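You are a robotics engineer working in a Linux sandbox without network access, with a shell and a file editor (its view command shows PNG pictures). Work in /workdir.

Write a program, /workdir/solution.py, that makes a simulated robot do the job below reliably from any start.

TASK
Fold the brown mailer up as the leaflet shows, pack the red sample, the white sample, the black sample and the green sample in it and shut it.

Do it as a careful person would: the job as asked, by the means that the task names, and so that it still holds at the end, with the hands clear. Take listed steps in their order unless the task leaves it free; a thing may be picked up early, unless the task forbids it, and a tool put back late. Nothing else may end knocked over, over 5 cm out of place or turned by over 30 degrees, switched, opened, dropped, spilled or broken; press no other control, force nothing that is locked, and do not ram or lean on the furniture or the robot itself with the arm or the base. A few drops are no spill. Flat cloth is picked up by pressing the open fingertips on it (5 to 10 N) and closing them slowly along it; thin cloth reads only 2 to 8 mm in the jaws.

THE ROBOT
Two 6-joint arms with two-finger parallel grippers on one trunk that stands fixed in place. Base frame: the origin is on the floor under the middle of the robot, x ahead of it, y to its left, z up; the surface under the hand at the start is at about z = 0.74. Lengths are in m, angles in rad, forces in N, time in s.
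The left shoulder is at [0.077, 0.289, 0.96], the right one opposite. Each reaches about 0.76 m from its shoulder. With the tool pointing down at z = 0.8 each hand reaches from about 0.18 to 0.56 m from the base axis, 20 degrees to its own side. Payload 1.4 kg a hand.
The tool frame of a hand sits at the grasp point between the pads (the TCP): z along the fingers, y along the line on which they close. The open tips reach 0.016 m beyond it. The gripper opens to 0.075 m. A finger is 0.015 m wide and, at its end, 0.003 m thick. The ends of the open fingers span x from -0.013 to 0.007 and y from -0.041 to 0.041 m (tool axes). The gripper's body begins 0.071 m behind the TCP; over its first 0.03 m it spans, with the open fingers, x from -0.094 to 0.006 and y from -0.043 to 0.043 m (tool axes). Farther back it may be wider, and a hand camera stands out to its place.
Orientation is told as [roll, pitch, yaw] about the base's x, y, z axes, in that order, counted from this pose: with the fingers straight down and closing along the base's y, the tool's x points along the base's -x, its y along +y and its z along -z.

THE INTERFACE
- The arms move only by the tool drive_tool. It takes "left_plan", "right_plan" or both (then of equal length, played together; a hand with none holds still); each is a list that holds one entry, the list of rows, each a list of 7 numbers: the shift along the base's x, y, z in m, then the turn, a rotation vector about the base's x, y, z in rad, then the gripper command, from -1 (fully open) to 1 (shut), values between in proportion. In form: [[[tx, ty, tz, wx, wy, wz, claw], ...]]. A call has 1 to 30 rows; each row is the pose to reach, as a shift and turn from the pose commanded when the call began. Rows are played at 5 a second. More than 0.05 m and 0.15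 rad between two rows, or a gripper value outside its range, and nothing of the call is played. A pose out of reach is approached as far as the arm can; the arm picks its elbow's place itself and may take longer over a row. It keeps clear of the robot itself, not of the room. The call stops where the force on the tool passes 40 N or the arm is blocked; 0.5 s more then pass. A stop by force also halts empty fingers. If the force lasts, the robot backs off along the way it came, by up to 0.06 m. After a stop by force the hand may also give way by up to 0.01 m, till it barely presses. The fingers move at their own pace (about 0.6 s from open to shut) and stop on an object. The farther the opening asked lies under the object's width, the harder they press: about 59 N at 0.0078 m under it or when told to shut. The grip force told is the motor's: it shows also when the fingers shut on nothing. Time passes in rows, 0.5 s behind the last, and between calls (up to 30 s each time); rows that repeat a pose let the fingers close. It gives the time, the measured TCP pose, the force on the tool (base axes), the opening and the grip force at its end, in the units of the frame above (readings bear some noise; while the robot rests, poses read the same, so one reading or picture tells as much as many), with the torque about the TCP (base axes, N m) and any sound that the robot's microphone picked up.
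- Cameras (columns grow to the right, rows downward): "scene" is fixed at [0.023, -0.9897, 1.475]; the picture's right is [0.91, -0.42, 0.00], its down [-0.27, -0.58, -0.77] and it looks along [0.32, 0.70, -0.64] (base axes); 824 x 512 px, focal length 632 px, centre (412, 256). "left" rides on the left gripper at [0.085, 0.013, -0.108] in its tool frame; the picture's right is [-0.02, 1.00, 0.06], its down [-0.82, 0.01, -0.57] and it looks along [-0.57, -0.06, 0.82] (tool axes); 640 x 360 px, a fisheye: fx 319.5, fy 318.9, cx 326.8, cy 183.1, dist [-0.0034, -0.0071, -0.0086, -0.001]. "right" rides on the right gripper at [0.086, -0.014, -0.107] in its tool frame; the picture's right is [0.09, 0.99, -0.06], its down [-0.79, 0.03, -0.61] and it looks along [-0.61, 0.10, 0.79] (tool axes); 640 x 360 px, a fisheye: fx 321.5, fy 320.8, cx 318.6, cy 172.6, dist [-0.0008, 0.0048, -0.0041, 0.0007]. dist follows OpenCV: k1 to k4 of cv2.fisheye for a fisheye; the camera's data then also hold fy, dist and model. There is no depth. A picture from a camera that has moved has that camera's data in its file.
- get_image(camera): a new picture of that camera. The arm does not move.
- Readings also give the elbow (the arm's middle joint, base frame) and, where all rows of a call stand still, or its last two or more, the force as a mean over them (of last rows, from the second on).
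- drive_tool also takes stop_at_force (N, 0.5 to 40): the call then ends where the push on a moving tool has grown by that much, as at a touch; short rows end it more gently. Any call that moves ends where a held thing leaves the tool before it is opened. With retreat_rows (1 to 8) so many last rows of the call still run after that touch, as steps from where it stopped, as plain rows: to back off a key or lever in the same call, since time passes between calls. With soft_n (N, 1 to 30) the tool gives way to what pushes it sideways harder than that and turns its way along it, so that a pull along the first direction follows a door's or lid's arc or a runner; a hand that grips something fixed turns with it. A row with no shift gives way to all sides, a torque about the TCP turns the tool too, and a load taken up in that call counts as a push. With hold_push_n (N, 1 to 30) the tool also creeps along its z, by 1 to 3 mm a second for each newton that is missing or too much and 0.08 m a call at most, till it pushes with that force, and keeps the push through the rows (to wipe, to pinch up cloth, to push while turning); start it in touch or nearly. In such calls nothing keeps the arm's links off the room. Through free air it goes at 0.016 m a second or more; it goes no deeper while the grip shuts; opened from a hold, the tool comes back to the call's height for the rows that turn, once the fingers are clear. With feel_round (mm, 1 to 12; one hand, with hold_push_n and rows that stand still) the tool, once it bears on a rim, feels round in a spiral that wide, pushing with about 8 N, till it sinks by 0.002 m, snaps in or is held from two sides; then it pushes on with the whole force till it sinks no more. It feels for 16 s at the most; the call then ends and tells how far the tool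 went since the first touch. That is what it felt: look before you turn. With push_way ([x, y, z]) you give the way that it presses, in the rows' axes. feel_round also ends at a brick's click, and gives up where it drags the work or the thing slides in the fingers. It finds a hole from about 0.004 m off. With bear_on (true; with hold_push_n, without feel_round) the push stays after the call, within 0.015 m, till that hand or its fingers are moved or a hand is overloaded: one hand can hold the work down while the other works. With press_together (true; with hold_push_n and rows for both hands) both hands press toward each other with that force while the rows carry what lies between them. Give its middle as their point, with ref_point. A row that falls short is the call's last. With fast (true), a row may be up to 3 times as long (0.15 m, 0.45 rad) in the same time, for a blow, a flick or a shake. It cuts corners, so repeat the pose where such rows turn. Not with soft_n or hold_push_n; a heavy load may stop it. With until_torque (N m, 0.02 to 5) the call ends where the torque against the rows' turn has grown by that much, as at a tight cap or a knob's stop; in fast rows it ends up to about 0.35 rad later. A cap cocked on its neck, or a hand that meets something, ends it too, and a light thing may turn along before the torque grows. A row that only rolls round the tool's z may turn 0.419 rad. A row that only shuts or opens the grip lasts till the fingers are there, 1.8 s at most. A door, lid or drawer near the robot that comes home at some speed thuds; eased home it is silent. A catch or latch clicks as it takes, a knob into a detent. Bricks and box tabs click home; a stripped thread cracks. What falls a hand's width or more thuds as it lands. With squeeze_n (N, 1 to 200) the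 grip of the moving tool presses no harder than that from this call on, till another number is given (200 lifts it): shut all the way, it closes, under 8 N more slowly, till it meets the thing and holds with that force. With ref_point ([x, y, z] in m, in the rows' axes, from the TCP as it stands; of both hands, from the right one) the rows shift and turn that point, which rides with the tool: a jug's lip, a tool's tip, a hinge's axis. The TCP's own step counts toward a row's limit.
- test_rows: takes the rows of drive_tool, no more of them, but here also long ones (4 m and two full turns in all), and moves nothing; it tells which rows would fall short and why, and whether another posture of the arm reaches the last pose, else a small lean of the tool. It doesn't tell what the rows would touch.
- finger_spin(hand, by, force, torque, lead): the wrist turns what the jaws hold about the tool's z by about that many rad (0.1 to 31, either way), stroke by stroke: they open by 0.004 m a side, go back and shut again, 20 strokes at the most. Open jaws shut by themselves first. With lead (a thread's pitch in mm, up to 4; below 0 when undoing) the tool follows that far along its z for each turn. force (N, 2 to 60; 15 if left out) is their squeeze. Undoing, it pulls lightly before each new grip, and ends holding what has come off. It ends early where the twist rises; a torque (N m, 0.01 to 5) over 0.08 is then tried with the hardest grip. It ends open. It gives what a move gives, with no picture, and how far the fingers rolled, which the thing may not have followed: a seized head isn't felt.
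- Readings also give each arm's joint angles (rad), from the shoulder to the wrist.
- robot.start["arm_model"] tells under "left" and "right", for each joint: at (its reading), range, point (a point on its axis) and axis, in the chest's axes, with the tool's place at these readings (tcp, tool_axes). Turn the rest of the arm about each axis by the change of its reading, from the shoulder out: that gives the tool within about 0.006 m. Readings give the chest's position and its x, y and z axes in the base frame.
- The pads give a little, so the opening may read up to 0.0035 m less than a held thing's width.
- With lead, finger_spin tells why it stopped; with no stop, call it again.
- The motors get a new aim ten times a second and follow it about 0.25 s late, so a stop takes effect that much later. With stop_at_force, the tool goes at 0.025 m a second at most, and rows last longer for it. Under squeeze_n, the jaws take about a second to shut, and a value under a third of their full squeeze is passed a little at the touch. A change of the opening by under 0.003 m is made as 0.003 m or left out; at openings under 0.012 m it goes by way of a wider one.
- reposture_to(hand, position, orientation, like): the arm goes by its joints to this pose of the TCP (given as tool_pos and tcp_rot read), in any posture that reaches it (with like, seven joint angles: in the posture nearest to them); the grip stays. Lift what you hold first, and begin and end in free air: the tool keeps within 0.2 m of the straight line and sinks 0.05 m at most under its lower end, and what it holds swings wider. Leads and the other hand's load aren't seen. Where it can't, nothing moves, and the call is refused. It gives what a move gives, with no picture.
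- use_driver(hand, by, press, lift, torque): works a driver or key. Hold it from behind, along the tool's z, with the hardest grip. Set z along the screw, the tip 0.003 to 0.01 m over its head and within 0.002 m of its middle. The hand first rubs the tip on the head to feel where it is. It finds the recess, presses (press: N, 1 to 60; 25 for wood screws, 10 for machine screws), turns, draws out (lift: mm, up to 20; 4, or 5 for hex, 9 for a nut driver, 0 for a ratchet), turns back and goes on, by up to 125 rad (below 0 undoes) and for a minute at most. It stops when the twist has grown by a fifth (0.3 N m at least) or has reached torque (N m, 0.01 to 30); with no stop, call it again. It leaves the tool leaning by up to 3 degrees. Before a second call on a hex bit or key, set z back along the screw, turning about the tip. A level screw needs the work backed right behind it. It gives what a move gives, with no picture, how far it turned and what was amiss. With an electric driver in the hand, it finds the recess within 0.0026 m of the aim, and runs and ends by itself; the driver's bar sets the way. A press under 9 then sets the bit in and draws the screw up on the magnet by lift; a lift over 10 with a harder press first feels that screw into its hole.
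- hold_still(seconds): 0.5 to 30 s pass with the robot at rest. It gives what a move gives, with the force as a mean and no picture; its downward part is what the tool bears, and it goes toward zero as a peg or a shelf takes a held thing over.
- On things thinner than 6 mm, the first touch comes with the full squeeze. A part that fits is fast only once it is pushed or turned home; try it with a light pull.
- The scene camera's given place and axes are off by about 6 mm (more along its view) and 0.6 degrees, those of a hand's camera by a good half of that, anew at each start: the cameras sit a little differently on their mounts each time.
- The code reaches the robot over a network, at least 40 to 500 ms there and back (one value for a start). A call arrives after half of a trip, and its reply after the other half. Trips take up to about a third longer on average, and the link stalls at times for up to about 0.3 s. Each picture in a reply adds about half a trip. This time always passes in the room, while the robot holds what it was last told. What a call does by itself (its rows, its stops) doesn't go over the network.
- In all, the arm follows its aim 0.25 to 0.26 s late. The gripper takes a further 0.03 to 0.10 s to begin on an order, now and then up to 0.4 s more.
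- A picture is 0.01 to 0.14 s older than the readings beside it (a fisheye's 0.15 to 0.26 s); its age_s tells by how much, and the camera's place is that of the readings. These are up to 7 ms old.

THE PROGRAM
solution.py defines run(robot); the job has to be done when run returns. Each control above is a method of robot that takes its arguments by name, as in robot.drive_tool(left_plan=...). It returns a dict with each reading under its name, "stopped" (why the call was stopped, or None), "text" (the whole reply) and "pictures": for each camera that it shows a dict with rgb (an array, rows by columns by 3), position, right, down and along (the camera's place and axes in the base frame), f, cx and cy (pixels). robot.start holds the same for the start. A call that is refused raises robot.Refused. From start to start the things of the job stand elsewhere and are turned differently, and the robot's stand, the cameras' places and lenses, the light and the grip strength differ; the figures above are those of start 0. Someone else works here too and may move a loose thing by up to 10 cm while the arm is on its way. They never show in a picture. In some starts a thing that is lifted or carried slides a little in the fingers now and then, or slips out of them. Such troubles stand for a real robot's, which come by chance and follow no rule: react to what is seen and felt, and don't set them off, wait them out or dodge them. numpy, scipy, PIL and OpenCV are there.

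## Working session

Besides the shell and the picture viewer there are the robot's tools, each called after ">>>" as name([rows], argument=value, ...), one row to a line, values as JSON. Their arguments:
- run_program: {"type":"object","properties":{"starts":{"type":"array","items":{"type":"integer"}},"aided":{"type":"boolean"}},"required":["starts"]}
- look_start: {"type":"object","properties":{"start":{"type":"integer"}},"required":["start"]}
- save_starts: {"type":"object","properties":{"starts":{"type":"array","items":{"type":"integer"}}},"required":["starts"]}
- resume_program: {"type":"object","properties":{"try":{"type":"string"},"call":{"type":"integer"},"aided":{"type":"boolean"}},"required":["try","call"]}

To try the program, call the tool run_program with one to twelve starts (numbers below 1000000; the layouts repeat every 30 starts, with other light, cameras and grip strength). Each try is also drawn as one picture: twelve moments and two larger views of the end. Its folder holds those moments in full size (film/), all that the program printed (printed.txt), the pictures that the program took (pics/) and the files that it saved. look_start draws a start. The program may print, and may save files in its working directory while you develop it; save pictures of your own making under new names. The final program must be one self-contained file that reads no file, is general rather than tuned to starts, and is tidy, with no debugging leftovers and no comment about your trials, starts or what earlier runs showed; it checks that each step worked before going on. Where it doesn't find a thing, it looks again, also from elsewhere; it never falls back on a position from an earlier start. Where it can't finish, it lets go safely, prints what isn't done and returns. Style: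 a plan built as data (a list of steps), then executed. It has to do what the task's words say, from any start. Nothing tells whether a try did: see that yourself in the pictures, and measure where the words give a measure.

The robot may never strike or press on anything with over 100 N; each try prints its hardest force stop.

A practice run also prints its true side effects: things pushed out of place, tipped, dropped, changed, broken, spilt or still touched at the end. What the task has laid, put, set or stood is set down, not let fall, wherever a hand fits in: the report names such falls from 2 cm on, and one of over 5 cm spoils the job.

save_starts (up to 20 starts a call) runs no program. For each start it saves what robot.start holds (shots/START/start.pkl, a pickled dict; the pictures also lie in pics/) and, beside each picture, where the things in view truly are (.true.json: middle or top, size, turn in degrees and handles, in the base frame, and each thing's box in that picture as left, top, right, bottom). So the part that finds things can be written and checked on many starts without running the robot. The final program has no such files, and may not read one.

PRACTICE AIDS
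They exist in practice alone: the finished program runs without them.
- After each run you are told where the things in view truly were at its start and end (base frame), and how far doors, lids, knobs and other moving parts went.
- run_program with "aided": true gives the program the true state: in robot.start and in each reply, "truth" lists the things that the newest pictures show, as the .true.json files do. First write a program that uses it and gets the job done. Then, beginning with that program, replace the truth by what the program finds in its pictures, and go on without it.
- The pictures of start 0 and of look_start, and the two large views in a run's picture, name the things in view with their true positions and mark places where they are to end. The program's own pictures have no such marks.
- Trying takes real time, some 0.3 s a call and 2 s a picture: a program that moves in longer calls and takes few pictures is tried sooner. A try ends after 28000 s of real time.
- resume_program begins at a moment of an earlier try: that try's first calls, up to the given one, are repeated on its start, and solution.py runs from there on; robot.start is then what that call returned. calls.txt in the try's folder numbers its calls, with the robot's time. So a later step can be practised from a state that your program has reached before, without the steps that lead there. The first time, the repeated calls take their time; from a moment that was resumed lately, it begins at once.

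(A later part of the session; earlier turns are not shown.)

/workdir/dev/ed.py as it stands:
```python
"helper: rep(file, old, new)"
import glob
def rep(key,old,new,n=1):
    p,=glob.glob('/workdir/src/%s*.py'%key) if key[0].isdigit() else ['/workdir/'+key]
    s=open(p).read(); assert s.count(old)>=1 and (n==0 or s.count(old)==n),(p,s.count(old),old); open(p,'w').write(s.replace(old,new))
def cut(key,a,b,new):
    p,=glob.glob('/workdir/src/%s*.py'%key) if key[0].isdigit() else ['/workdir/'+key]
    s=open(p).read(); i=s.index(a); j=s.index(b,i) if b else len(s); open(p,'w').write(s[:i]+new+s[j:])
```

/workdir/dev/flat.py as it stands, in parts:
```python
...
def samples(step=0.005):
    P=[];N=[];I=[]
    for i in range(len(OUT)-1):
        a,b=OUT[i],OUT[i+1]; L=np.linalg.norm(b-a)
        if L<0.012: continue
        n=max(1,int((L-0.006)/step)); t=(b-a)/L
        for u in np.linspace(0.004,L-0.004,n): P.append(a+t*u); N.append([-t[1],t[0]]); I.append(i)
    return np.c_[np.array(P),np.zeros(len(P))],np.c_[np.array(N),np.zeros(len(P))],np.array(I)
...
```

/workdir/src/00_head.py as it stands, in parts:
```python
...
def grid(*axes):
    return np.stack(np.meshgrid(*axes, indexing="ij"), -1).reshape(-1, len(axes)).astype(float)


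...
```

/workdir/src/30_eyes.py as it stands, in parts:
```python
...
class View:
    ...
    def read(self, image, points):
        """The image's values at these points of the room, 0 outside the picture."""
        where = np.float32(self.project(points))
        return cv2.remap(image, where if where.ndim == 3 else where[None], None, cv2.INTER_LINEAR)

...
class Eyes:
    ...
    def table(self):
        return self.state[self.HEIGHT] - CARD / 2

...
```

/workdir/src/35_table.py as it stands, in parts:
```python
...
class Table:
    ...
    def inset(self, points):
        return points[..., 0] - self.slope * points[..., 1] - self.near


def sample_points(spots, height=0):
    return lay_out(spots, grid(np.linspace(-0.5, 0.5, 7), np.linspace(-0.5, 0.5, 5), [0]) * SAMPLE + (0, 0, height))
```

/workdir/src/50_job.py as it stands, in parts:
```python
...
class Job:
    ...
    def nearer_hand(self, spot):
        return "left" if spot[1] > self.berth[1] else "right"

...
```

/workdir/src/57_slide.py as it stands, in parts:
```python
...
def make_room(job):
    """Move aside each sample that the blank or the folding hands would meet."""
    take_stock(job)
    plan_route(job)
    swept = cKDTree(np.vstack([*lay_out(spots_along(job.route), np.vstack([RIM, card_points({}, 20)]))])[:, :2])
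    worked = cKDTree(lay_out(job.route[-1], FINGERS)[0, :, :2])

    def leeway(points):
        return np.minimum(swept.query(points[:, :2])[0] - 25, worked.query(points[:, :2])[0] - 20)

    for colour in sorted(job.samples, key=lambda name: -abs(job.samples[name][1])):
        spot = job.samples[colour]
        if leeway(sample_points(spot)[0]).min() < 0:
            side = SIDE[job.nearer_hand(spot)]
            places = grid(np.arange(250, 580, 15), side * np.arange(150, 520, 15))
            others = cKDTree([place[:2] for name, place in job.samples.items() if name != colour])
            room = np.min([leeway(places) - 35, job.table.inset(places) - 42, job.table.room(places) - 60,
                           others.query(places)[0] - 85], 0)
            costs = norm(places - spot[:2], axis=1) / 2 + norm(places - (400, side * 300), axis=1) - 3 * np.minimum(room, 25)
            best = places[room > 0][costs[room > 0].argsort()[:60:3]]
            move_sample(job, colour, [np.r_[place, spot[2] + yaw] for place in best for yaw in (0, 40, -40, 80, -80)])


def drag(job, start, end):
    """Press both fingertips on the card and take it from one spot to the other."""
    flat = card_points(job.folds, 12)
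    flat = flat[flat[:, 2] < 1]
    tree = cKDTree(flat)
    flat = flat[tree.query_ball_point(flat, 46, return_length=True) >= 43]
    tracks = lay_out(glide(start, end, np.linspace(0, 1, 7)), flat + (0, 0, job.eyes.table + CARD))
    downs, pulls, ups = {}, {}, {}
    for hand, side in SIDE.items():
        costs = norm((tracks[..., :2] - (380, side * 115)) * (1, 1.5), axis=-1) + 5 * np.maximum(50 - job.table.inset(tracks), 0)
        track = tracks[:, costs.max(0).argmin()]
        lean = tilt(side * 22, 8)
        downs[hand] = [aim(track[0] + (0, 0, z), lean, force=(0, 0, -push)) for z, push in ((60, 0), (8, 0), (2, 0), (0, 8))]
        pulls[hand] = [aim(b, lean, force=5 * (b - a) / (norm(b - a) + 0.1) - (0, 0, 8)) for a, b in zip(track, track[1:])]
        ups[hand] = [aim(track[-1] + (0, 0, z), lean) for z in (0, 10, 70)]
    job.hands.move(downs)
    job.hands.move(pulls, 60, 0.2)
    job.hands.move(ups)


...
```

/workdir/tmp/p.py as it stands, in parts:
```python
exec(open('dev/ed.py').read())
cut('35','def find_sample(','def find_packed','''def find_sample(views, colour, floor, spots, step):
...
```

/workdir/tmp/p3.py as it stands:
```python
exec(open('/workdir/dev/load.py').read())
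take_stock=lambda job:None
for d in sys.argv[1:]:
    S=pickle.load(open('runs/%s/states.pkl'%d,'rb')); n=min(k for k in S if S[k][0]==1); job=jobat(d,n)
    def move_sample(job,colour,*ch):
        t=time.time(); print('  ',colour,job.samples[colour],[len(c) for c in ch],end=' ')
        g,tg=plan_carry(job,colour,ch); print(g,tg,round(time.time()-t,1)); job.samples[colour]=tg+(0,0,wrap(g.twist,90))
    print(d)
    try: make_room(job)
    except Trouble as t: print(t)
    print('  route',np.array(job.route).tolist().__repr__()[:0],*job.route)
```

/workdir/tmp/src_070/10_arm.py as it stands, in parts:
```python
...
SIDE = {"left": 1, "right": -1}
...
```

View /workdir/runs/071_start24/film/11_99s.png

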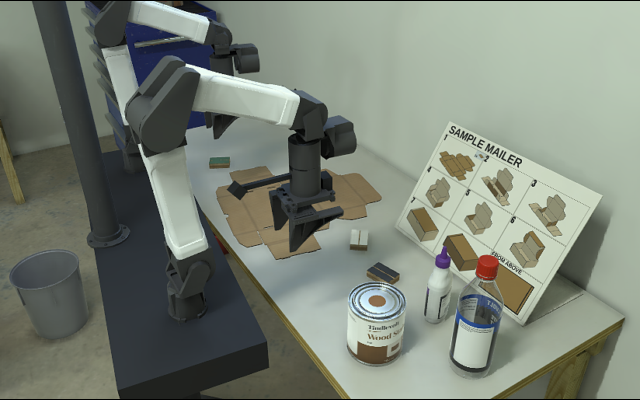

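```bash
cd /workdir && cat src/35_table.py
```

```text
# ---------------------------------------------------------------- things on the table


def paint(view, colour):
    """How much each pixel looks like the top of this sample, from 0 to 1."""
    light, warmth, green = np.moveaxis(view.tint, -1, 0)
    grey = ramp(warmth, 0.25, 0.1) * ramp(abs(green), 0.12, 0.07)
    dark = ramp(light - cv2.blur(cv2.dilate(light, np.ones((45, 45))), (25, 25)), -0.3, -0.55)
    like = {"red": ramp(warmth - 2 * green, 0.45, 0.7) * ramp(green - 0.1 * ramp(warmth, 0.75, 1.2), -0.02, -0.06),
            "green": ramp(green, 0.07, 0.14),
            "black": grey * np.maximum(dark * ramp(light, -0.25, -0.5), ramp(light, -0.7, -1)),
            "white": grey * (1 - dark) * ramp(light, -1, -0.7)}[colour]
    return like * view.clear


def sample_rim(floor):
    """Points round the foot of a sample, the way outward at each, and the way to its top."""
    rim, along, corner = (part[::2] for part in trace(SAMPLE[:2] / 2 * [(1, 1), (1, -1), (-1, -1), (-1, 1)]))
    return rim[corner > 3] + (0, 0, floor), np.cross((0, 0, 1), along[corner > 3]), SAMPLE * (0, 0, 1)


def find_sample(views, colour, floor, spots, step):
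    """The spot, near one of these, where a sample of this colour lies, and how well it matches (0 to 1).

    A sample has a painted top with a groove along it, and brown sides.
    """
    rim, outward, up = sample_rim(floor)
    top = np.vstack([rim - 1.5 * outward, grid((-20, 0, 20), (-11, 11), [floor])]) + up
    shape = (top[abs(top[:, 1]) > 3], grid(np.linspace(-29, 29, 8), [0], [floor]) + up,
             rim + 0.2 * up, rim + 0.85 * up, rim + 2 * outward + up, rim + 4 * outward)
    looks = []
    for view in views:
        like = paint(view, colour)
        line = np.log(view.rgb[..., 0 if colour == "green" else 1]) * (-1 if colour == "white" else 1)
        line = cv2.morphologyEx(line, cv2.MORPH_TOPHAT, np.ones((9, 9)))
        ridge = line / (cv2.dilate(line, np.ones((5, 5))) + 1e-6) if len(views) == 1 else 1.5
        line = ramp(line, 0.03, 0.1) * ridge * view.clear
        line = np.maximum(line, 0.5 * ramp(cv2.GaussianBlur(line, (0, 0), 3), 0.05, 0.3))
        looks.append((view, like, line, view.brown * (1 - like),
                      view.clear - (view.brown if colour == "white" else like)))

    def score(some):
        face, groove, low, high, beyond, before = (lay_out(some, points) for points in shape)
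        normals = lay_out(some * (0, 0, 1), outward)
        total, seen = np.full((5, len(some)), 0.01), np.full((5, len(some)), 0.05)
        for view, like, line, side, unlike in looks:
            rays = view.pose[:3, 3] - high
            distance = norm(rays, axis=-1)
            shown = ramp((rays * normals).sum(-1) / distance, 0.08, 0.4)
            clear = view.read(view.clear, high)
            sides = (view.read(side, low) + view.read(side, high)) / 2
            parts = ((view.read(like, face), clear), (view.read(unlike, beyond), clear),
                     (sides * shown + 0.015 * clear, clear * (shown + 0.025)),
                     (view.read(view.brown, before) * shown, clear * shown),
                     (view.read(line, groove), view.read(view.clear, groove)))
            sharpness = (view.focal[0] / distance[:, 0]) ** 2
            total += sharpness * [found.mean(1) for found, _ in parts]
            seen += sharpness * [could.mean(1) for _, could in parts]
        face, beyond, sides, before, groove = np.minimum(total / seen, 1)
        return face * (0.1 + 0.9 * beyond) * (0.2 + 0.8 * sides) * (1 - 0.7 * before) * (0.15 + 0.85 * groove)

    return climb(score, spots, step, 7)


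def mean_seen(views, images, points):
    """The mean of the views' images over each set of points; a point that no view shows counts as 0."""
    return (sum(view.read(image, points) for view, image in zip(views, images))
            / (0.1 + sum(view.read(view.clear, points) for view in views))).mean(1)


def find_upturned(views, floor, spots, step):
    """As find_sample, for a sample that shows its underside: it is brown all over."""
    rim, outward, up = sample_rim(floor)
    inside = np.vstack([rim - 1.5 * outward, rim - 1.5 * outward + up, rim * (0.5, 0.5, 1) + up])
    likes = [view.brown * ramp(abs(view.tint[..., 2]), 0.13, 0.07) for view in views]

    def score(some):
        body, low, high = (lay_out(some, points) for points in (inside, rim + 3 * outward, rim + 3 * outward + up))
        bounded = sum(np.maximum(view.read(view.clear - view.brown, low), view.read(view.clear - view.brown, high))
                      for view in views)
        shown = sum(np.maximum(view.read(view.clear, low), view.read(view.clear, high)) for view in views)
        return mean_seen(views, likes, body) ** 2 * (bounded / (0.1 + shown)).mean(1)

    return climb(score, spots, step, 7)


def find_packed(views, colour, floor, spots):
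    """As find_sample, for a sample on the brown floor of the box: only its paint tells it."""
    top = grid(np.linspace(-28, 28, 8), (-18, -12, -6, 6, 12, 18), [floor + SAMPLE[2]])
    likes = [paint(view, colour) for view in views]
    return climb(lambda some: mean_seen(views, likes, lay_out(some, top)), spots, (5, 5, 12), 4)


class Table:
    """A map of the table top: how far each place is from its near edge and from anything in the way."""
    CELL, X, Y = 5, np.arange(60, 1000, 5), np.arange(-800, 801, 5)

    def __init__(self, views, mailer, samples):
        """The mailer and the samples, which can be moved, do not count as being in the way."""
        height = mailer[2, 3] - CARD / 2
        cells = grid(self.X, self.Y, [height]).reshape(len(self.X), len(self.Y), 3)
        x, y = cells[..., 0], cells[..., 1]
        boxes = lay_out(samples, grid((-0.5, 0.5), (-0.5, 0.5), (0, 1)) * (SAMPLE + (10, 10, 2)) + (0, 0, height))
        bare, seen = 0.05, 0.05
        for view in views:
            light, warmth, green = np.moveaxis(cv2.GaussianBlur(view.tint, (0, 0), 1), -1, 0)
            plain = (np.hypot(*np.gradient(light)) < 0.022) & (abs(warmth) < 0.24) & (abs(green) < 0.08) & (light > -0.9)
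            shown = cv2.erode(view.clear, np.ones((25, 25)))
            for corners in view.project(boxes):
                cv2.fillConvexPoly(shown, cv2.convexHull(np.int32(corners)), 0)
            rays = view.pose[:3, 3] - cells
            weight = view.read(cv2.erode(shown, np.ones((5, 5))), cells) * view.focal[0] * rays[..., 2] / (rays ** 2).sum(-1)
            bare, seen = bare + weight * view.read(np.float32(plain), cells), seen + weight
        loose = np.vstack([carry(mailer, card_points({}, 8)), *sample_points(samples)])
        away = cKDTree(loose[:, :2]).query(cells[..., :2], distance_upper_bound=50)[0]
        bare, covered = bare / seen, away < 26

        def edges(slope):
            """On lines of this slope: how sharply the bare top ends, and where, toward the robot and toward the wall."""
            use = ~covered & (abs(y) < 500)
            line = np.int32(np.clip((x - slope * y - self.X[0])[use] / self.CELL, 0, len(self.X) - 1))
            level = (np.bincount(line, bare[use], len(self.X)) + 1) / (np.bincount(line, None, len(self.X)) + 1)
            wide = ndimage.uniform_filter1d(level, 9)
            near = (np.roll(wide, -7) ** 4 - level) * (self.X < 380)
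            far = (np.roll(wide, 7) - level) * (self.X > self.X[near.argmax()] + 530)
            return near.max() + far.max(), slope, self.X[near.argmax()], self.X[far.argmax()]

        _, self.slope, self.near, far = max(map(edges, np.arange(-0.2, 0.2, 0.005)))
        depth = x - self.slope * y
        fringe = (depth < self.near + 25) | ((x < 250) & (abs(y) < 420))  # the edge, and the robot's own shadow
        blobs = ndimage.label((ndimage.uniform_filter(bare, 2) < 0.5) & ~covered & ~fringe)[0]
        free = ((blobs == 0) | (np.bincount(blobs.ravel())[blobs] < 30)) & (depth < far)
        patches = ndimage.label(ndimage.distance_transform_edt(free & (depth > self.near)) > 5)[0]
        top = patches == np.bincount(patches[(away < 8) & (patches > 0)]).argmax()
        free &= (ndimage.distance_transform_edt(~top) <= 6) | fringe
        self.distances = ndimage.distance_transform_edt(free) * self.CELL

    def room(self, points):
        where = (np.moveaxis(points[..., :2] - (self.X[0], self.Y[0]), -1, 0)) / self.CELL
        return ndimage.map_coordinates(self.distances, where, order=1, mode="nearest")

    def inset(self, points):
        return points[..., 0] - self.slope * points[..., 1] - self.near


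def sample_points(spots, height=0):
    return lay_out(spots, grid(np.linspace(-0.5, 0.5, 7), np.linspace(-0.5, 0.5, 5), [0]) * SAMPLE + (0, 0, height))
```

```bash
cd /workdir && head -20 src/00_head.py && python - <<'E'
exec(open('dev/ed.py').read())
cut('57','    for colour in sorted(job.samples, key=lambda name: -abs','def drag(', '''    in_the_way = [colour for colour, spot in job.samples.items() if leeway(sample_points(spot)[0]).min() < 0]
    in_the_way.sort(key=lambda colour: abs(job.samples[colour][1]))
    while in_the_way:
        colour = in_the_way.pop()
        spot = job.samples[colour]
        hand = job.nearer_hand(spot)
        places = grid(np.arange(250, 580, 15), SIDE[hand] * np.arange(150, 520, 15))
        free = np.min([leeway(places) - 35, job.table.inset(places) - 42, job.table.room(places) - 60], 0)
        apart = {name: norm(places - other[:2], axis=1) - 85 for name, other in job.samples.items() if name != colour}
        room = np.min([free, *apart.values()], 0)
        if any(job.nearer_hand(job.samples[name]) == hand for name in in_the_way):  # these will want a place too
            later = np.min([free, *(gap for name, gap in apart.items() if name not in in_the_way)], 0)
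            room = np.minimum(room, np.minimum(later, norm(places[:, None] - places, axis=2) - 85).max(1))
        costs = norm(places - spot[:2], axis=1) / 2 + norm(places - (400, SIDE[hand] * 300), axis=1) - 3 * np.minimum(room, 25)
        choices = [places[some][costs[some].argsort()[:60:3]] for some in ((room > least) for least in (0, -8, -16, -24))]
        move_sample(job, colour, *([np.r_[place, spot[2] + yaw] for place in best for yaw in (0, 40, -40, 80, -80)]
                                   for best in choices))


''')
E
for s in $(seq 0 29); do ls -d runs/*_start$s 2>/dev/null | while read d; do [ -f $d/states.pkl ] && grep -q " 0 find" $d/out.txt && echo ${d#runs/}; done | tail -1; done > tmp/latest.txt; cat tmp/latest.txt | tr '\n' ' '; python tmp/p3.py $(cat tmp/latest.txt) 070_start24 2>&1 | sed "s/Grip(hand=//; s/ahead=0//"
```

```text
"""Fold a flat mailer into a box, pack four samples in it and shut it.

The job is the list of steps that make_plan() returns, at the end of this file.
Lengths are in mm, angles in degrees, forces in N and torques in N mm; a pose is a 4 x 4 matrix.
The mailer's frame has its origin in the middle of the floor panel, x toward the lid and z up.
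Moves on the mailer are written for the left hand and mirrored for the right one.
"""
import re
from collections import namedtuple
from contextlib import suppress
from copy import copy
from functools import lru_cache, partial
from itertools import product

import cv2
import numpy as np
from numpy.linalg import inv, norm, solve
from scipy import ndimage
from scipy.linalg import block_diag
from scipy.spatial import cKDTree
064_start0 064_start1 070_start2 071_start3 071_start4 071_start5 064_start6 071_start7 071_start8 064_start9 064_start10 064_start11 064_start12 071_start13 071_start14 071_start15 071_start16 070_start19 071_start20 071_start24 071_start25 064_start0
   red [305.1 294.7 163.8] [100, 100, 100, 100] 'left', twist=180, lean=-15, ) [265.  300.  163.8] 0.3
  route  [318.8 -69.2   9.4] [386.   6.   0.]
064_start1
   green [323.3 362.8  35.4] [100, 100, 100, 100] 'left', twist=0, lean=0, ) [250.  375.   75.4] 0.5
   black [475.9 320.   55.8] [100, 100, 100, 100] 'left', twist=0, lean=0, ) [490.  375.   55.8] 0.6
   white [ 412.6 -255.7   75.5] [100, 100, 100, 100] 'right', twist=0, lean=0, ) [ 400.  -330.    75.5] 0.6
   red [ 470.7 -156.5  -27.9] [100, 100, 100, 100] 'right', twist=0, lean=30, ) [ 490.  -270.   -27.9] 0.4
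  route  [303.3  43.3   6.9] [390.  66.   2.]
070_start2
   green [412.5 382.9  63.9] [100, 100, 100, 100] 'left', twist=0, lean=0, ) [460.  420.   63.9] 0.5
   red [ 375.5 -301.1  139.4] [100, 100, 100, 100] 'right', twist=180, lean=0, ) [ 385.  -330.   139.4] 0.5
  route  [414.8  99.5   4.6] [390.2  94.4   4.6] [390. 100.   0.] [378.  60.   0.]
Traceback (most recent call last):
  File "/workdir/tmp/p3.py", line 4, in <module>
    S=pickle.load(open('runs/%s/states.pkl'%d,'rb')); n=min(k for k in S if S[k][0]==1); job=jobat(d,n)
                                                        ~~~^^^^^^^^^^^^^^^^^^^^^^^^^^^^
ValueError: min() iterable argument is empty
```

```bash
cd /workdir && sed -i 's/n=min(k for k in S if S\[k\]\[0\]==1); job=jobat(d,n)$/n=min(k for k in S if S[k][0]>=1); job=jobat(d,n)/' tmp/p3.py && python tmp/p3.py $(tail -18 tmp/latest.txt) 070_start24 2>&1 | sed "s/Grip(hand=//; s/ahead=0//; s/\[100, 100, 100, 100\]//" | grep -v route; dev/build
```

```text
071_start3
071_start4
   green [371.2 414.1 134.4]  'left', twist=180, lean=0, ) [475.  390.  134.4] 0.6
   black [559.6 237.1  18.8]  'left', twist=0, lean=15, ) [565.  330.   18.8] 0.4
   white [ 402.8 -171.4  163.8]  'right', twist=180, lean=30, ) [ 430.  -315.   163.8] 0.4
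071_start5
   black [426.9 309.1 117. ]  'left', twist=180, lean=0, ) [430. 390. 157.] 0.6
   red [ 485.5 -271.3    8. ]  'right', twist=0, lean=15, ) [ 490. -315.    8.] 0.4
   white [ 351.6 -249.3  127.8]  'right', twist=180, lean=0, ) [ 385.  -390.   127.8] 0.6
064_start6
   green [432.4 240.5   6.5]  'left', twist=0, lean=0, ) [490.  315.    6.5] 0.4
   white [547.5  80.8 139.2]  'left', twist=180, lean=15, ) [415.  390.  139.2] 0.4
071_start7
   white [ 375.2 -331.6   55.8]  'right', twist=180, lean=-15, ) [ 370.  -390.    55.8] 0.6
   red [522.1 305.1  14.4]  'left', twist=0, lean=0, ) [460.  375.   14.4] 0.4
071_start8
   black [ 282.1 -264.    -2.8]  'right', twist=0, lean=-15, ) [ 265.  -300.    -2.8] 0.3
064_start9
   white [580.9 321.5   8.2]  'left', twist=0, lean=15, ) [505.  420.    8.2] 0.4
   red [ 447.6 -320.6  121. ]  'right', twist=180, lean=0, ) [ 490. -315.   81.] 0.5
   green [ 420.7 -208.7   39.6]  'right', twist=0, lean=15, ) [ 370.  -360.    39.6] 0.4
064_start10
   white [615.1 157.4  21.9]  'left', twist=0, lean=30, ) [565.  255.   21.9] 0.3
064_start11
   white [ 356.3 -311.7   18.8]  'right', twist=0, lean=0, ) [ 385.  -390.    18.8] 0.4
   green [ 541.7 -298.5  140.3]  'right', twist=180, lean=30, ) [ 490.  -330.   140.3] 0.4
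   black [661.4 160.9 161.4]  'left', twist=180, lean=42, ) [460.  390.  161.4] 0.2
064_start12
   red [ 485.4 -194.2   51.6]  'right', twist=0, lean=30, ) [ 490.  -285.    11.6] 0.4
   black [ 295.  -168.4   29.6]  'right', twist=0, lean=-15, ) [ 265.  -270.    29.6] 0.4
071_start13
071_start14
   green [431.9 297.2 113.2]  'left', twist=180, lean=0, ) [505.  345.  113.2] 0.6
   white [ 256.6 -210.1   83.4]  'right', twist=0, lean=0, ) [ 355.  -360.    83.4] 0.5
   black [ 364.1 -187.1  164.6]  'right', twist=180, lean=15, ) [ 265.  -315.    84.6] 0.4
071_start15
   red [ 393.3 -234.8   -7.5] [75, 95, 100, 100] 'right', twist=0, lean=30, ) [ 280.  -375.   -87.5] 0.4
071_start16
   red [415.7 427.2  26.2]  'left', twist=0, lean=0, ) [460.  435.   26.2] 0.5
   green [ 380.5 -237.4   -2.2] [55, 90, 100, 100] 'right', twist=0, lean=0, ) [ 400.  -300.    37.8] 0.4
   white [ 504.2 -139.1  116.4] [55, 70, 100, 100] 'right', twist=180, lean=0, ) [ 520.  -225.   196.4] 0.7
070_start19
   black [371.2 281.2 145.8]  'left', twist=180, lean=0, ) [430.  390.  145.8] 0.5
   white [627.2 140.6 140.8]  'left', twist=180, lean=30, ) [520.  330.  140.8] 0.2
071_start20
   red [653.6  41.9   8. ]  'left', twist=-14, lean=42, ) [475. 345.   8.] 0.2
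071_start24
   black [ 412.6 -187.1   12.2] [60, 100, 100, 100] 'right', twist=0, lean=0, ) [ 475.  -255.    12.2] 0.4
   white [ 515.9 -104.    56.7] [15, 45, 90, 100] 'right', twist=0, lean=30, ) [ 565.  -210.    16.7] 0.4
071_start25
   red [ 368.7 -312.3  140.2]  'right', twist=180, lean=0, ) [ 385.  -345.   140.2] 0.5
070_start24
   black [ 412.9 -186.9   12.9] [80, 100, 100, 100] 'right', twist=0, lean=0, ) [ 460.  -255.    12.9] 0.4
   white [ 516.1 -104.2   56.4] [30, 60, 100, 100] 'right', twist=0, lean=15, ) [ 535.  -210.    16.4] 0.4
```

>>> run_program(starts=[4,17,18,21,22,23,24,26,27,28,29], aided=true)

```text
start 4: the program ran to its end; ended at 482 s after 218 calls; force stops 0; side effects: none; picture: runs/074_start4/film.png
truly, at the start (base frame, m): brown mailer middle [0.285, 0.037, 0.732], turned -86.0 degrees; red sample middle [0.247, -0.27, 0.739], turned -11.0 degrees; brown mailer inside top [0.289, 0.037, 0.733], turned -86.0 degrees; white sample middle [0.402, -0.172, 0.739], turned -16.0 degrees; black sample middle [0.559, 0.238, 0.739], turned -161.0 degrees; green sample middle [0.372, 0.416, 0.739], turned -46.0 degrees; brown mailer left back ear middle [0.37, 0.171, 0.732], turned to 0.0 degrees (shut 90.0, open 0.0); brown mailer left wall top middle [0.274, 0.206, 0.732], turned to 0.0 degrees (shut 90.0, open 0.0); brown mailer right outer wall middle [0.293, -0.098, 0.732], turned to 0.0 degrees (shut 90.0, open 0.0); brown mailer left outer wall middle [0.276, 0.171, 0.732], turned to 0.0 degrees (shut 90.0, open 0.0); brown mailer left inner wall middle [0.272, 0.24, 0.732], turned to 0.0 degrees (shut 90.0, open 0.0); brown mailer right front ear middle [0.199, -0.098, 0.732], turned to -0.0 degrees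 (shut 90.0, open 0.0); brown mailer right wall top middle [0.295, -0.133, 0.732], turned to 0.0 degrees (shut 90.0, open 0.0); brown mailer right inner wall middle [0.297, -0.167, 0.732], turned to 0.0 degrees (shut 90.0, open 0.0); brown mailer left lid wing middle [0.468, 0.164, 0.732], turned to 0.0 degrees (shut 90.0, open 0.0); brown mailer front wall middle [0.189, 0.031, 0.732], turned to 0.0 degrees (shut 90.0, open 0.0)
truly, at the end (base frame, m): brown mailer middle [0.386, 0.076, 0.732], turned -90.0 degrees; red sample middle [0.247, -0.27, 0.739], turned -11.0 degrees; brown mailer inside top [0.39, 0.076, 0.733], turned -90.0 degrees; white sample middle [0.426, -0.316, 0.739], turned -16.0 degrees; black sample middle [0.562, 0.332, 0.739], turned -161.0 degrees; green sample middle [0.476, 0.386, 0.739], turned -46.0 degrees; brown mailer left front ear middle [0.322, 0.175, 0.774], turned to 89.9 degrees (shut 90.0, open 0.0); brown mailer left inner wall middle [0.386, 0.277, 0.747], turned to 6.9 degrees (shut 90.0, open 0.0); brown mailer left wall top middle [0.386, 0.245, 0.733], turned to 16.5 degrees (shut 90.0, open 0.0); brown mailer left outer wall middle [0.386, 0.211, 0.732], turned to 0.3 degrees (shut 90.0, open 0.0); brown mailer left back ear middle [0.45, 0.176, 0.774], turned to 89.4 degrees (shut 90.0, open 0.0); brown mailer front wall middle [0.301, 0.075, 0.755], turned to 46.6 degrees (shut 90.0, open 0.0); brown mailer right wall top middle [0.387, -0.067, 0.785], turned to 32.4 degrees (shut 90.0, open 0.0); brown mailer right inner wall middle [0.387, -0.039, 0.802], turned to 70.2 degrees (shut 90.0, open 0.0); brown mailer right front ear middle [0.323, -0.024, 0.774], turned to 90.2 degrees (shut 90.0, open 0.0); brown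 mailer left lid wing middle [0.539, 0.192, 0.822], turned to 0.0 degrees (shut 90.0, open 0.0)
truly, parts that move: brown mailer left back ear turns from 90 (shut) to 0 (open) degrees: 0 at the start, 0 to 100.5 on the way, 89.4 at the end; brown mailer left wall top turns from 90 (shut) to 0 (open) degrees: 0 at the start, 0 to 40.3 on the way, 16.5 at the end; brown mailer right outer wall turns from 90 (shut) to 0 (open) degrees: 0 at the start, 0 to 90.4 on the way, 51.8 at the end; brown mailer left outer wall turns from 90 (shut) to 0 (open) degrees: 0 at the start, 0 to 0.9 on the way, 0.3 at the end; brown mailer left inner wall turns from 90 (shut) to 0 (open) degrees: 0 at the start, 0 to 23.1 on the way, 6.9 at the end; brown mailer right front ear turns from 90 (shut) to 0 (open) degrees: -0 at the start, -0 to 123.4 on the way, 90.2 at the end; brown mailer right wall top turns from 90 (shut) to 0 (open) degrees: 0 at the start, 0 to 62.6 on the way, 32.4 at the end; brown mailer right inner wall turns from 90 (shut) to 0 (open) degrees: 0 at the start, 0 to 121.7 on the way, 70.2 at the end
stand the walls up and lock the right side: the tabs of the right side
stand the walls up and lock the right side: the back ear is not in the
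stand the walls up and lock the right side: the back ear is not in the
stand the walls up and lock the right side: the back ear is not in the
Not done: stand the walls up and lock the right side; lock the left side; set th

start 17: the program ran to its end; ended at 705 s after 339 calls; force stops 1, the hardest at 40 N; side effects: none; picture: runs/074_start17/film.png
truly, at the start (base frame, m): brown mailer middle [0.441, -0.012, 0.734], turned -63.0 degrees; red sample middle [0.422, 0.407, 0.742], turned 148.0 degrees; brown mailer inside top [0.444, -0.01, 0.736], turned -63.0 degrees; white sample middle [0.416, -0.38, 0.742], turned -139.0 degrees; black sample middle [0.603, -0.262, 0.742], turned 141.0 degrees; green sample middle [0.517, 0.302, 0.742], turned -174.0 degrees; brown mailer front wall middle [0.356, -0.055, 0.734], turned to 0.0 degrees (shut 90.0, open 0.0); brown mailer left inner wall middle [0.347, 0.17, 0.734], turned to 0.0 degrees (shut 90.0, open 0.0); brown mailer right front ear middle [0.415, -0.169, 0.734], turned to -0.0 degrees (shut 90.0, open 0.0); brown mailer left wall top middle [0.363, 0.14, 0.734], turned to 0.0 degrees (shut 90.0, open 0.0); brown mailer left outer wall middle [0.379, 0.109, 0.734], turned to 0.0 degrees (shut 90.0, open 0.0); brown mailer left front ear middle [0.298, 0.06, 0.734], turned to -0.0 degrees (shut 90.0, open 0.0); brown mailer right outer wall middle [0.502, -0.132, 0.734], turned to 0.0 degrees (shut 90.0, open 0.0); brown mailer left back ear middle [0.466, 0.146, 0.734], turned to 0.0 degrees (shut 90.0, open 0.0); brown mailer right wall top middle [0.518, -0.163, 0.734], turned to 0.0 degrees (shut 90.0, open 0.0); brown mailer right inner wall middle [0.534, -0.193, 0.734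], turned to 0.0 degrees (shut 90.0, open 0.0)
truly, at the end (base frame, m): brown mailer left wall top middle [0.38, 0.097, 0.797], turned to 93.4 degrees (shut 90.0, open 0.0); brown mailer right wall top middle [0.383, -0.103, 0.797], turned to 92.0 degrees (shut 90.0, open 0.0); brown mailer left lid wing middle [0.38, 0.088, 0.772], turned to 91.8 degrees (shut 90.0, open 0.0); brown mailer right lid wing middle [0.383, -0.095, 0.772], turned to 90.1 degrees (shut 90.0, open 0.0); brown mailer left outer wall middle [0.38, 0.1, 0.766], turned to 89.6 degrees (shut 90.0, open 0.0); brown mailer right outer wall middle [0.384, -0.107, 0.766], turned to 89.6 degrees (shut 90.0, open 0.0); brown mailer left inner wall middle [0.38, 0.093, 0.766], turned to 85.9 degrees (shut 90.0, open 0.0); brown mailer right inner wall middle [0.383, -0.099, 0.766], turned to 87.4 degrees (shut 90.0, open 0.0); brown mailer lid middle [0.382, -0.003, 0.795], turned to 91.1 degrees (shut 90.0, open 0.0); brown mailer front wall middle [0.317, -0.004, 0.766], turned to 89.2 degrees (shut 90.0, open 0.0); brown mailer tuck flap middle [0.321, -0.004, 0.765], turned to 88.5 degrees (shut 90.0, open 0.0); brown mailer back wall middle [0.445, -0.002, 0.766], turned to 91.1 degrees (shut 90.0, open 0.0)
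truly, parts that move: brown mailer front wall turns from 90 (shut) to 0 (open) degrees: 0 at the start, 0 to 89.5 on the way, 89.2 at the end; brown mailer left inner wall turns from 90 (shut) to 0 (open) degrees: 0 at the start, 0 to 110.4 on the way, 85.9 at the end; brown mailer right front ear turns from 90 (shut) to 0 (open) degrees: -0 at the start, -0 to 90.8 on the way, 89.6 at the end; brown mailer left wall top turns from 90 (shut) to 0 (open) degrees: 0 at the start, 0 to 98.1 on the way, 93.4 at the end; brown mailer left outer wall turns from 90 (shut) to 0 (open) degrees: 0 at the start, 0 to 90.3 on the way, 89.6 at the end; brown mailer left front ear turns from 90 (shut) to 0 (open) degrees: -0 at the start, -0 to 92.3 on the way, 89.6 at the end; brown mailer right outer wall turns from 90 (shut) to 0 (open) degrees: 0 at the start, 0 to 90.4 on the way, 89.6 at the end; brown mailer left back ear turns from 90 (shut) to 0 (open) degrees: 0 at the start, 0 to 96.1 on the way, 89.6 at the end
The mailer is folded, packed and shut.

start 18: the program ran to its end; ended at 553 s after 243 calls; force stops 0; side effects: none; picture: runs/074_start18/film.png
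truly, at the start (base frame, m): brown mailer middle [0.39, -0.097, 0.732], turned -93.0 degrees; red sample middle [0.475, 0.283, 0.739], turned 169.0 degrees; brown mailer inside top [0.394, -0.097, 0.733], turned -93.0 degrees; white sample middle [0.335, 0.281, 0.739], turned 132.0 degrees; black sample middle [0.475, -0.36, 0.739], turned 141.0 degrees; green sample middle [0.384, -0.38, 0.739], turned -158.0 degrees; brown mailer left front ear middle [0.302, 0.036, 0.732], turned to -0.0 degrees (shut 90.0, open 0.0); brown mailer left outer wall middle [0.397, 0.038, 0.732], turned to 0.0 degrees (shut 90.0, open 0.0); brown mailer left wall top middle [0.398, 0.073, 0.732], turned to 0.0 degrees (shut 90.0, open 0.0); brown mailer front wall middle [0.295, -0.092, 0.732], turned to 0.0 degrees (shut 90.0, open 0.0); brown mailer left inner wall middle [0.4, 0.107, 0.732], turned to 0.0 degrees (shut 90.0, open 0.0); brown mailer right front ear middle [0.29, -0.221, 0.732], turned to -0.0 degrees (shut 90.0, open 0.0); brown mailer right outer wall middle [0.384, -0.232, 0.732], turned to 0.0 degrees (shut 90.0, open 0.0); brown mailer left back ear middle [0.49, 0.027, 0.732], turned to 0.0 degrees (shut 90.0, open 0.0); brown mailer right wall top middle [0.382, -0.267, 0.732], turned to 0.0 degrees (shut 90.0, open 0.0); brown mailer right inner wall middle [0.381, -0.301, 0.732], turned to 0.0 degrees (shut 90.0, open 0.0)
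truly, at the end (base frame, m): brown mailer middle [0.393, 0.004, 0.732], turned -91.0 degrees; red sample middle [0.493, 0.312, 0.739], turned 162.0 degrees; brown mailer inside top [0.397, 0.004, 0.733], turned -91.0 degrees; white sample middle [0.267, 0.281, 0.739], turned 94.0 degrees; black sample middle [0.5, -0.363, 0.739], turned 141.0 degrees; green sample middle [0.385, -0.42, 0.739], turned -158.0 degrees; brown mailer right wall top middle [0.389, -0.138, 0.785], turned to 38.9 degrees (shut 90.0, open 0.0); brown mailer left front ear middle [0.332, 0.105, 0.774], turned to 90.1 degrees (shut 90.0, open 0.0); brown mailer left inner wall middle [0.397, 0.205, 0.747], turned to 6.6 degrees (shut 90.0, open 0.0); brown mailer right inner wall middle [0.39, -0.111, 0.802], turned to 62.3 degrees (shut 90.0, open 0.0); glue bottle middle [0.375, 0.443, 0.818], turned -132.0 degrees; brown mailer right front ear middle [0.327, -0.094, 0.774], turned to 90.2 degrees (shut 90.0, open 0.0); brown mailer left wall top middle [0.397, 0.174, 0.733], turned to 16.9 degrees (shut 90.0, open 0.0); brown mailer right outer wall middle [0.39, -0.119, 0.757], turned to 51.6 degrees (shut 90.0, open 0.0); brown mailer left outer wall middle [0.396, 0.139, 0.732], turned to 0.3 degrees (shut 90.0, open 0.0); brown mailer left back ear middle [0.46, 0.104, 0.774], turned to 87.6 degrees (shut 90.0, open 0.0)
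truly, parts that move: brown mailer left front ear turns from 90 (shut) to 0 (open) degrees: -0 at the start, -0 to 95.6 on the way, 90.1 at the end; brown mailer left outer wall turns from 90 (shut) to 0 (open) degrees: 0 at the start, 0 to 1 on the way, 0.3 at the end; brown mailer left wall top turns from 90 (shut) to 0 (open) degrees: 0 at the start, -0.2 to 40.8 on the way, 16.9 at the end; brown mailer front wall turns from 90 (shut) to 0 (open) degrees: 0 at the start, 0 to 83.4 on the way, 48 at the end; brown mailer left inner wall turns from 90 (shut) to 0 (open) degrees: 0 at the start, 0 to 22.7 on the way, 6.6 at the end; brown mailer right front ear turns from 90 (shut) to 0 (open) degrees: -0 at the start, -0 to 127.2 on the way, 90.2 at the end; brown mailer right outer wall turns from 90 (shut) to 0 (open) degrees: 0 at the start, 0 to 90.4 on the way, 51.6 at the end; brown mailer left back ear turns from 90 (shut) to 0 (open) degrees: 0 at the start, 0 to 101.2 on the way, 87.6 at the end
move samples out of the way: the red sample is not in the fingers
stand the walls up and lock the right side: the tabs of the right side
stand the walls up and lock the right side: the back ear is not in the
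stand the walls up and lock the right side: the back ear is not in the
stand the walls up and lock the right side: the back ear is not in the
Not done: stand the walls up and lock the right side; lock the left side; set th

start 21: the program ran to its end; ended at 490 s after 227 calls; force stops 1, the hardest at 40 N; side effects: none; picture: runs/074_start21/film.png
truly, at the start (base frame, m): brown mailer middle [0.388, 0.018, 0.742], turned -107.0 degrees; red sample middle [0.43, 0.331, 0.749], turned -162.0 degrees; brown mailer inside top [0.392, 0.017, 0.743], turned -107.0 degrees; white sample middle [0.278, -0.354, 0.749], turned -44.0 degrees; black sample middle [0.31, -0.26, 0.749], turned 48.0 degrees; green sample middle [0.304, 0.377, 0.749], turned 18.0 degrees; brown mailer right wall top middle [0.337, -0.144, 0.742], turned to 0.0 degrees (shut 90.0, open 0.0); brown mailer right inner wall middle [0.327, -0.176, 0.742], turned to 0.0 degrees (shut 90.0, open 0.0); brown mailer right outer wall middle [0.348, -0.11, 0.742], turned to 0.0 degrees (shut 90.0, open 0.0); brown mailer left front ear middle [0.337, 0.169, 0.742], turned to -0.0 degrees (shut 90.0, open 0.0); brown mailer front wall middle [0.297, 0.047, 0.742], turned to 0.0 degrees (shut 90.0, open 0.0); brown mailer right back ear middle [0.44, -0.133, 0.742], turned to 0.0 degrees (shut 90.0, open 0.0); brown mailer left outer wall middle [0.429, 0.147, 0.742], turned to 0.0 degrees (shut 90.0, open 0.0); brown mailer right front ear middle [0.26, -0.076, 0.742], turned to -0.0 degrees (shut 90.0, open 0.0); brown mailer left wall top middle [0.439, 0.18, 0.742], turned to 0.0 degrees (shut 90.0, open 0.0); brown mailer right lid wing middle [0.536, -0.149, 0.742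], turned to 0.0 degrees (shut 90.0, open 0.0)
truly, at the end (base frame, m): brown mailer middle [0.395, 0.037, 0.742], turned -94.0 degrees; red sample middle [0.492, 0.343, 0.749], turned -163.0 degrees; brown mailer inside top [0.399, 0.037, 0.743], turned -94.0 degrees; white sample middle [0.278, -0.354, 0.749], turned -44.0 degrees; black sample middle [0.369, -0.371, 0.749], turned 48.0 degrees; green sample middle [0.279, 0.376, 0.749], turned 58.0 degrees; brown mailer left front ear middle [0.339, 0.142, 0.784], turned to 89.8 degrees (shut 90.0, open 0.0); brown mailer left inner wall middle [0.411, 0.238, 0.756], turned to 6.6 degrees (shut 90.0, open 0.0); brown mailer right wall top middle [0.384, -0.105, 0.795], turned to 37.4 degrees (shut 90.0, open 0.0); brown mailer left wall top middle [0.408, 0.206, 0.743], turned to 16.1 degrees (shut 90.0, open 0.0); brown mailer right inner wall middle [0.386, -0.077, 0.812], turned to 65.3 degrees (shut 90.0, open 0.0); brown mailer left outer wall middle [0.405, 0.172, 0.742], turned to 0.2 degrees (shut 90.0, open 0.0); brown mailer right front ear middle [0.324, -0.058, 0.784], turned to 90.2 degrees (shut 90.0, open 0.0); brown mailer right outer wall middle [0.386, -0.086, 0.767], turned to 51.6 degrees (shut 90.0, open 0.0); brown mailer front wall middle [0.31, 0.044, 0.765], turned to 46.8 degrees (shut 90.0, open 0.0); brown mailer left back ear middle [0.467, 0.134, 0.784], turned to 85.2 degrees (shut 90.0, open 0.0)
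truly, parts that move: brown mailer right wall top turns from 90 (shut) to 0 (open) degrees: 0 at the start, 0 to 72.1 on the way, 37.4 at the end; brown mailer right inner wall turns from 90 (shut) to 0 (open) degrees: 0 at the start, 0 to 113.2 on the way, 65.3 at the end; brown mailer right outer wall turns from 90 (shut) to 0 (open) degrees: 0 at the start, 0 to 90.2 on the way, 51.6 at the end; brown mailer left front ear turns from 90 (shut) to 0 (open) degrees: -0 at the start, -0 to 95.6 on the way, 89.8 at the end; brown mailer front wall turns from 90 (shut) to 0 (open) degrees: 0 at the start, 0 to 83.5 on the way, 46.8 at the end; brown mailer right back ear turns from 90 (shut) to 0 (open) degrees: 0 at the start, 0 to 123.2 on the way, 89.9 at the end; brown mailer left outer wall turns from 90 (shut) to 0 (open) degrees: 0 at the start, 0 to 0.4 on the way, 0.2 at the end; brown mailer right front ear turns from 90 (shut) to 0 (open) degrees: -0 at the start, -0 to 122.5 on the way, 90.2 at the end
stand the walls up and lock the right side: the tabs of the right side
stand the walls up and lock the right side: the back ear is not in the
stand the walls up and lock the right side: the back ear is not in the
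stand the walls up and lock the right side: the back ear is not in the
Not done: stand the walls up and lock the right side; lock the left side; set th

start 22: the program ran to its end; ended at 731 s after 340 calls; force stops 0; side effects: none; picture: runs/074_start22/film.png
truly, at the start (base frame, m): brown mailer middle [0.438, 0.112, 0.741], turned -90.0 degrees; red sample middle [0.373, -0.223, 0.748], turned -97.0 degrees; brown mailer inside top [0.442, 0.112, 0.742], turned -90.0 degrees; white sample middle [0.584, 0.371, 0.748], turned 128.0 degrees; black sample middle [0.458, -0.318, 0.748], turned 105.0 degrees; green sample middle [0.392, 0.497, 0.748], turned 27.0 degrees; brown mailer right front ear middle [0.344, -0.017, 0.741], turned to -0.0 degrees (shut 90.0, open 0.0); brown mailer right inner wall middle [0.439, -0.092, 0.741], turned to 0.0 degrees (shut 90.0, open 0.0); brown mailer right wall top middle [0.439, -0.058, 0.741], turned to 0.0 degrees (shut 90.0, open 0.0); brown mailer right outer wall middle [0.439, -0.023, 0.741], turned to 0.0 degrees (shut 90.0, open 0.0); brown mailer left front ear middle [0.343, 0.24, 0.741], turned to -0.0 degrees (shut 90.0, open 0.0); brown mailer left outer wall middle [0.437, 0.247, 0.741], turned to 0.0 degrees (shut 90.0, open 0.0); brown mailer front wall middle [0.343, 0.111, 0.741], turned to 0.0 degrees (shut 90.0, open 0.0); brown mailer left wall top middle [0.437, 0.282, 0.741], turned to 0.0 degrees (shut 90.0, open 0.0); brown mailer left inner wall middle [0.437, 0.316, 0.741], turned to 0.0 degrees (shut 90.0, open 0.0); brown mailer right back ear middle [0.533, -0.016, 0.741], turned to 0.0 degrees (shut 90.0, open 0.0)
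truly, at the end (base frame, m): brown mailer right wall top middle [0.384, -0.095, 0.804], turned to 92.6 degrees (shut 90.0, open 0.0); brown mailer left wall top middle [0.381, 0.106, 0.804], turned to 93.5 degrees (shut 90.0, open 0.0); brown mailer right lid wing middle [0.384, -0.086, 0.778], turned to 92.4 degrees (shut 90.0, open 0.0); brown mailer left lid wing middle [0.381, 0.097, 0.778], turned to 91.4 degrees (shut 90.0, open 0.0); brown mailer right outer wall middle [0.384, -0.098, 0.772], turned to 89.6 degrees (shut 90.0, open 0.0); brown mailer left outer wall middle [0.38, 0.109, 0.772], turned to 89.6 degrees (shut 90.0, open 0.0); brown mailer right inner wall middle [0.384, -0.091, 0.772], turned to 86.8 degrees (shut 90.0, open 0.0); brown mailer left inner wall middle [0.381, 0.102, 0.772], turned to 85.9 degrees (shut 90.0, open 0.0); brown mailer lid middle [0.382, 0.005, 0.801], turned to 90.9 degrees (shut 90.0, open 0.0); brown mailer front wall middle [0.318, 0.004, 0.772], turned to 89.2 degrees (shut 90.0, open 0.0); brown mailer tuck flap middle [0.321, 0.004, 0.771], turned to 88.7 degrees (shut 90.0, open 0.0); brown mailer back wall middle [0.446, 0.006, 0.772], turned to 91.2 degrees (shut 90.0, open 0.0)
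truly, parts that move: brown mailer right front ear turns from 90 (shut) to 0 (open) degrees: -0 at the start, -0 to 91 on the way, 89.6 at the end; brown mailer right inner wall turns from 90 (shut) to 0 (open) degrees: 0 at the start, 0 to 110.4 on the way, 86.8 at the end; brown mailer right wall top turns from 90 (shut) to 0 (open) degrees: 0 at the start, -0.1 to 95 on the way, 92.6 at the end; brown mailer right outer wall turns from 90 (shut) to 0 (open) degrees: 0 at the start, 0 to 90.4 on the way, 89.6 at the end; brown mailer left front ear turns from 90 (shut) to 0 (open) degrees: -0 at the start, -0 to 91.9 on the way, 89.6 at the end; brown mailer left outer wall turns from 90 (shut) to 0 (open) degrees: 0 at the start, 0 to 90.4 on the way, 89.6 at the end; brown mailer front wall turns from 90 (shut) to 0 (open) degrees: 0 at the start, 0 to 89.5 on the way, 89.2 at the end; brown mailer left wall top turns from 90 (shut) to 0 (open) degrees: 0 at the start, 0 to 97.9 on the way, 93.5 at the end
The mailer is folded, packed and shut.

start 23: the program ran to its end; ended at 492 s after 219 calls; force stops 0; side effects: none; picture: runs/074_start23/film.png
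truly, at the start (base frame, m): brown mailer middle [0.413, -0.149, 0.733], turned -95.0 degrees; red sample middle [0.235, -0.424, 0.74], turned -61.0 degrees; brown mailer inside top [0.417, -0.15, 0.734], turned -95.0 degrees; white sample middle [0.422, 0.15, 0.74], turned -126.0 degrees; black sample middle [0.365, -0.461, 0.74], turned 137.0 degrees; green sample middle [0.397, 0.32, 0.74], turned -171.0 degrees; brown mailer right wall top middle [0.4, -0.319, 0.733], turned to 0.0 degrees (shut 90.0, open 0.0); brown mailer right outer wall middle [0.403, -0.284, 0.733], turned to 0.0 degrees (shut 90.0, open 0.0); brown mailer right inner wall middle [0.397, -0.353, 0.733], turned to 0.0 degrees (shut 90.0, open 0.0); brown mailer left front ear middle [0.33, -0.014, 0.733], turned to -0.0 degrees (shut 90.0, open 0.0); brown mailer right front ear middle [0.309, -0.27, 0.733], turned to -0.0 degrees (shut 90.0, open 0.0); brown mailer right back ear middle [0.497, -0.285, 0.733], turned to 0.0 degrees (shut 90.0, open 0.0); brown mailer left wall top middle [0.427, 0.02, 0.733], turned to 0.0 degrees (shut 90.0, open 0.0); brown mailer left outer wall middle [0.424, -0.015, 0.733], turned to 0.0 degrees (shut 90.0, open 0.0); brown mailer left inner wall middle [0.429, 0.054, 0.733], turned to 0.0 degrees (shut 90.0, open 0.0); brown mailer front wall middle [0.318, -0.142, 0.733], turned to 0.0 degrees (shut 90.0, open 0.0)
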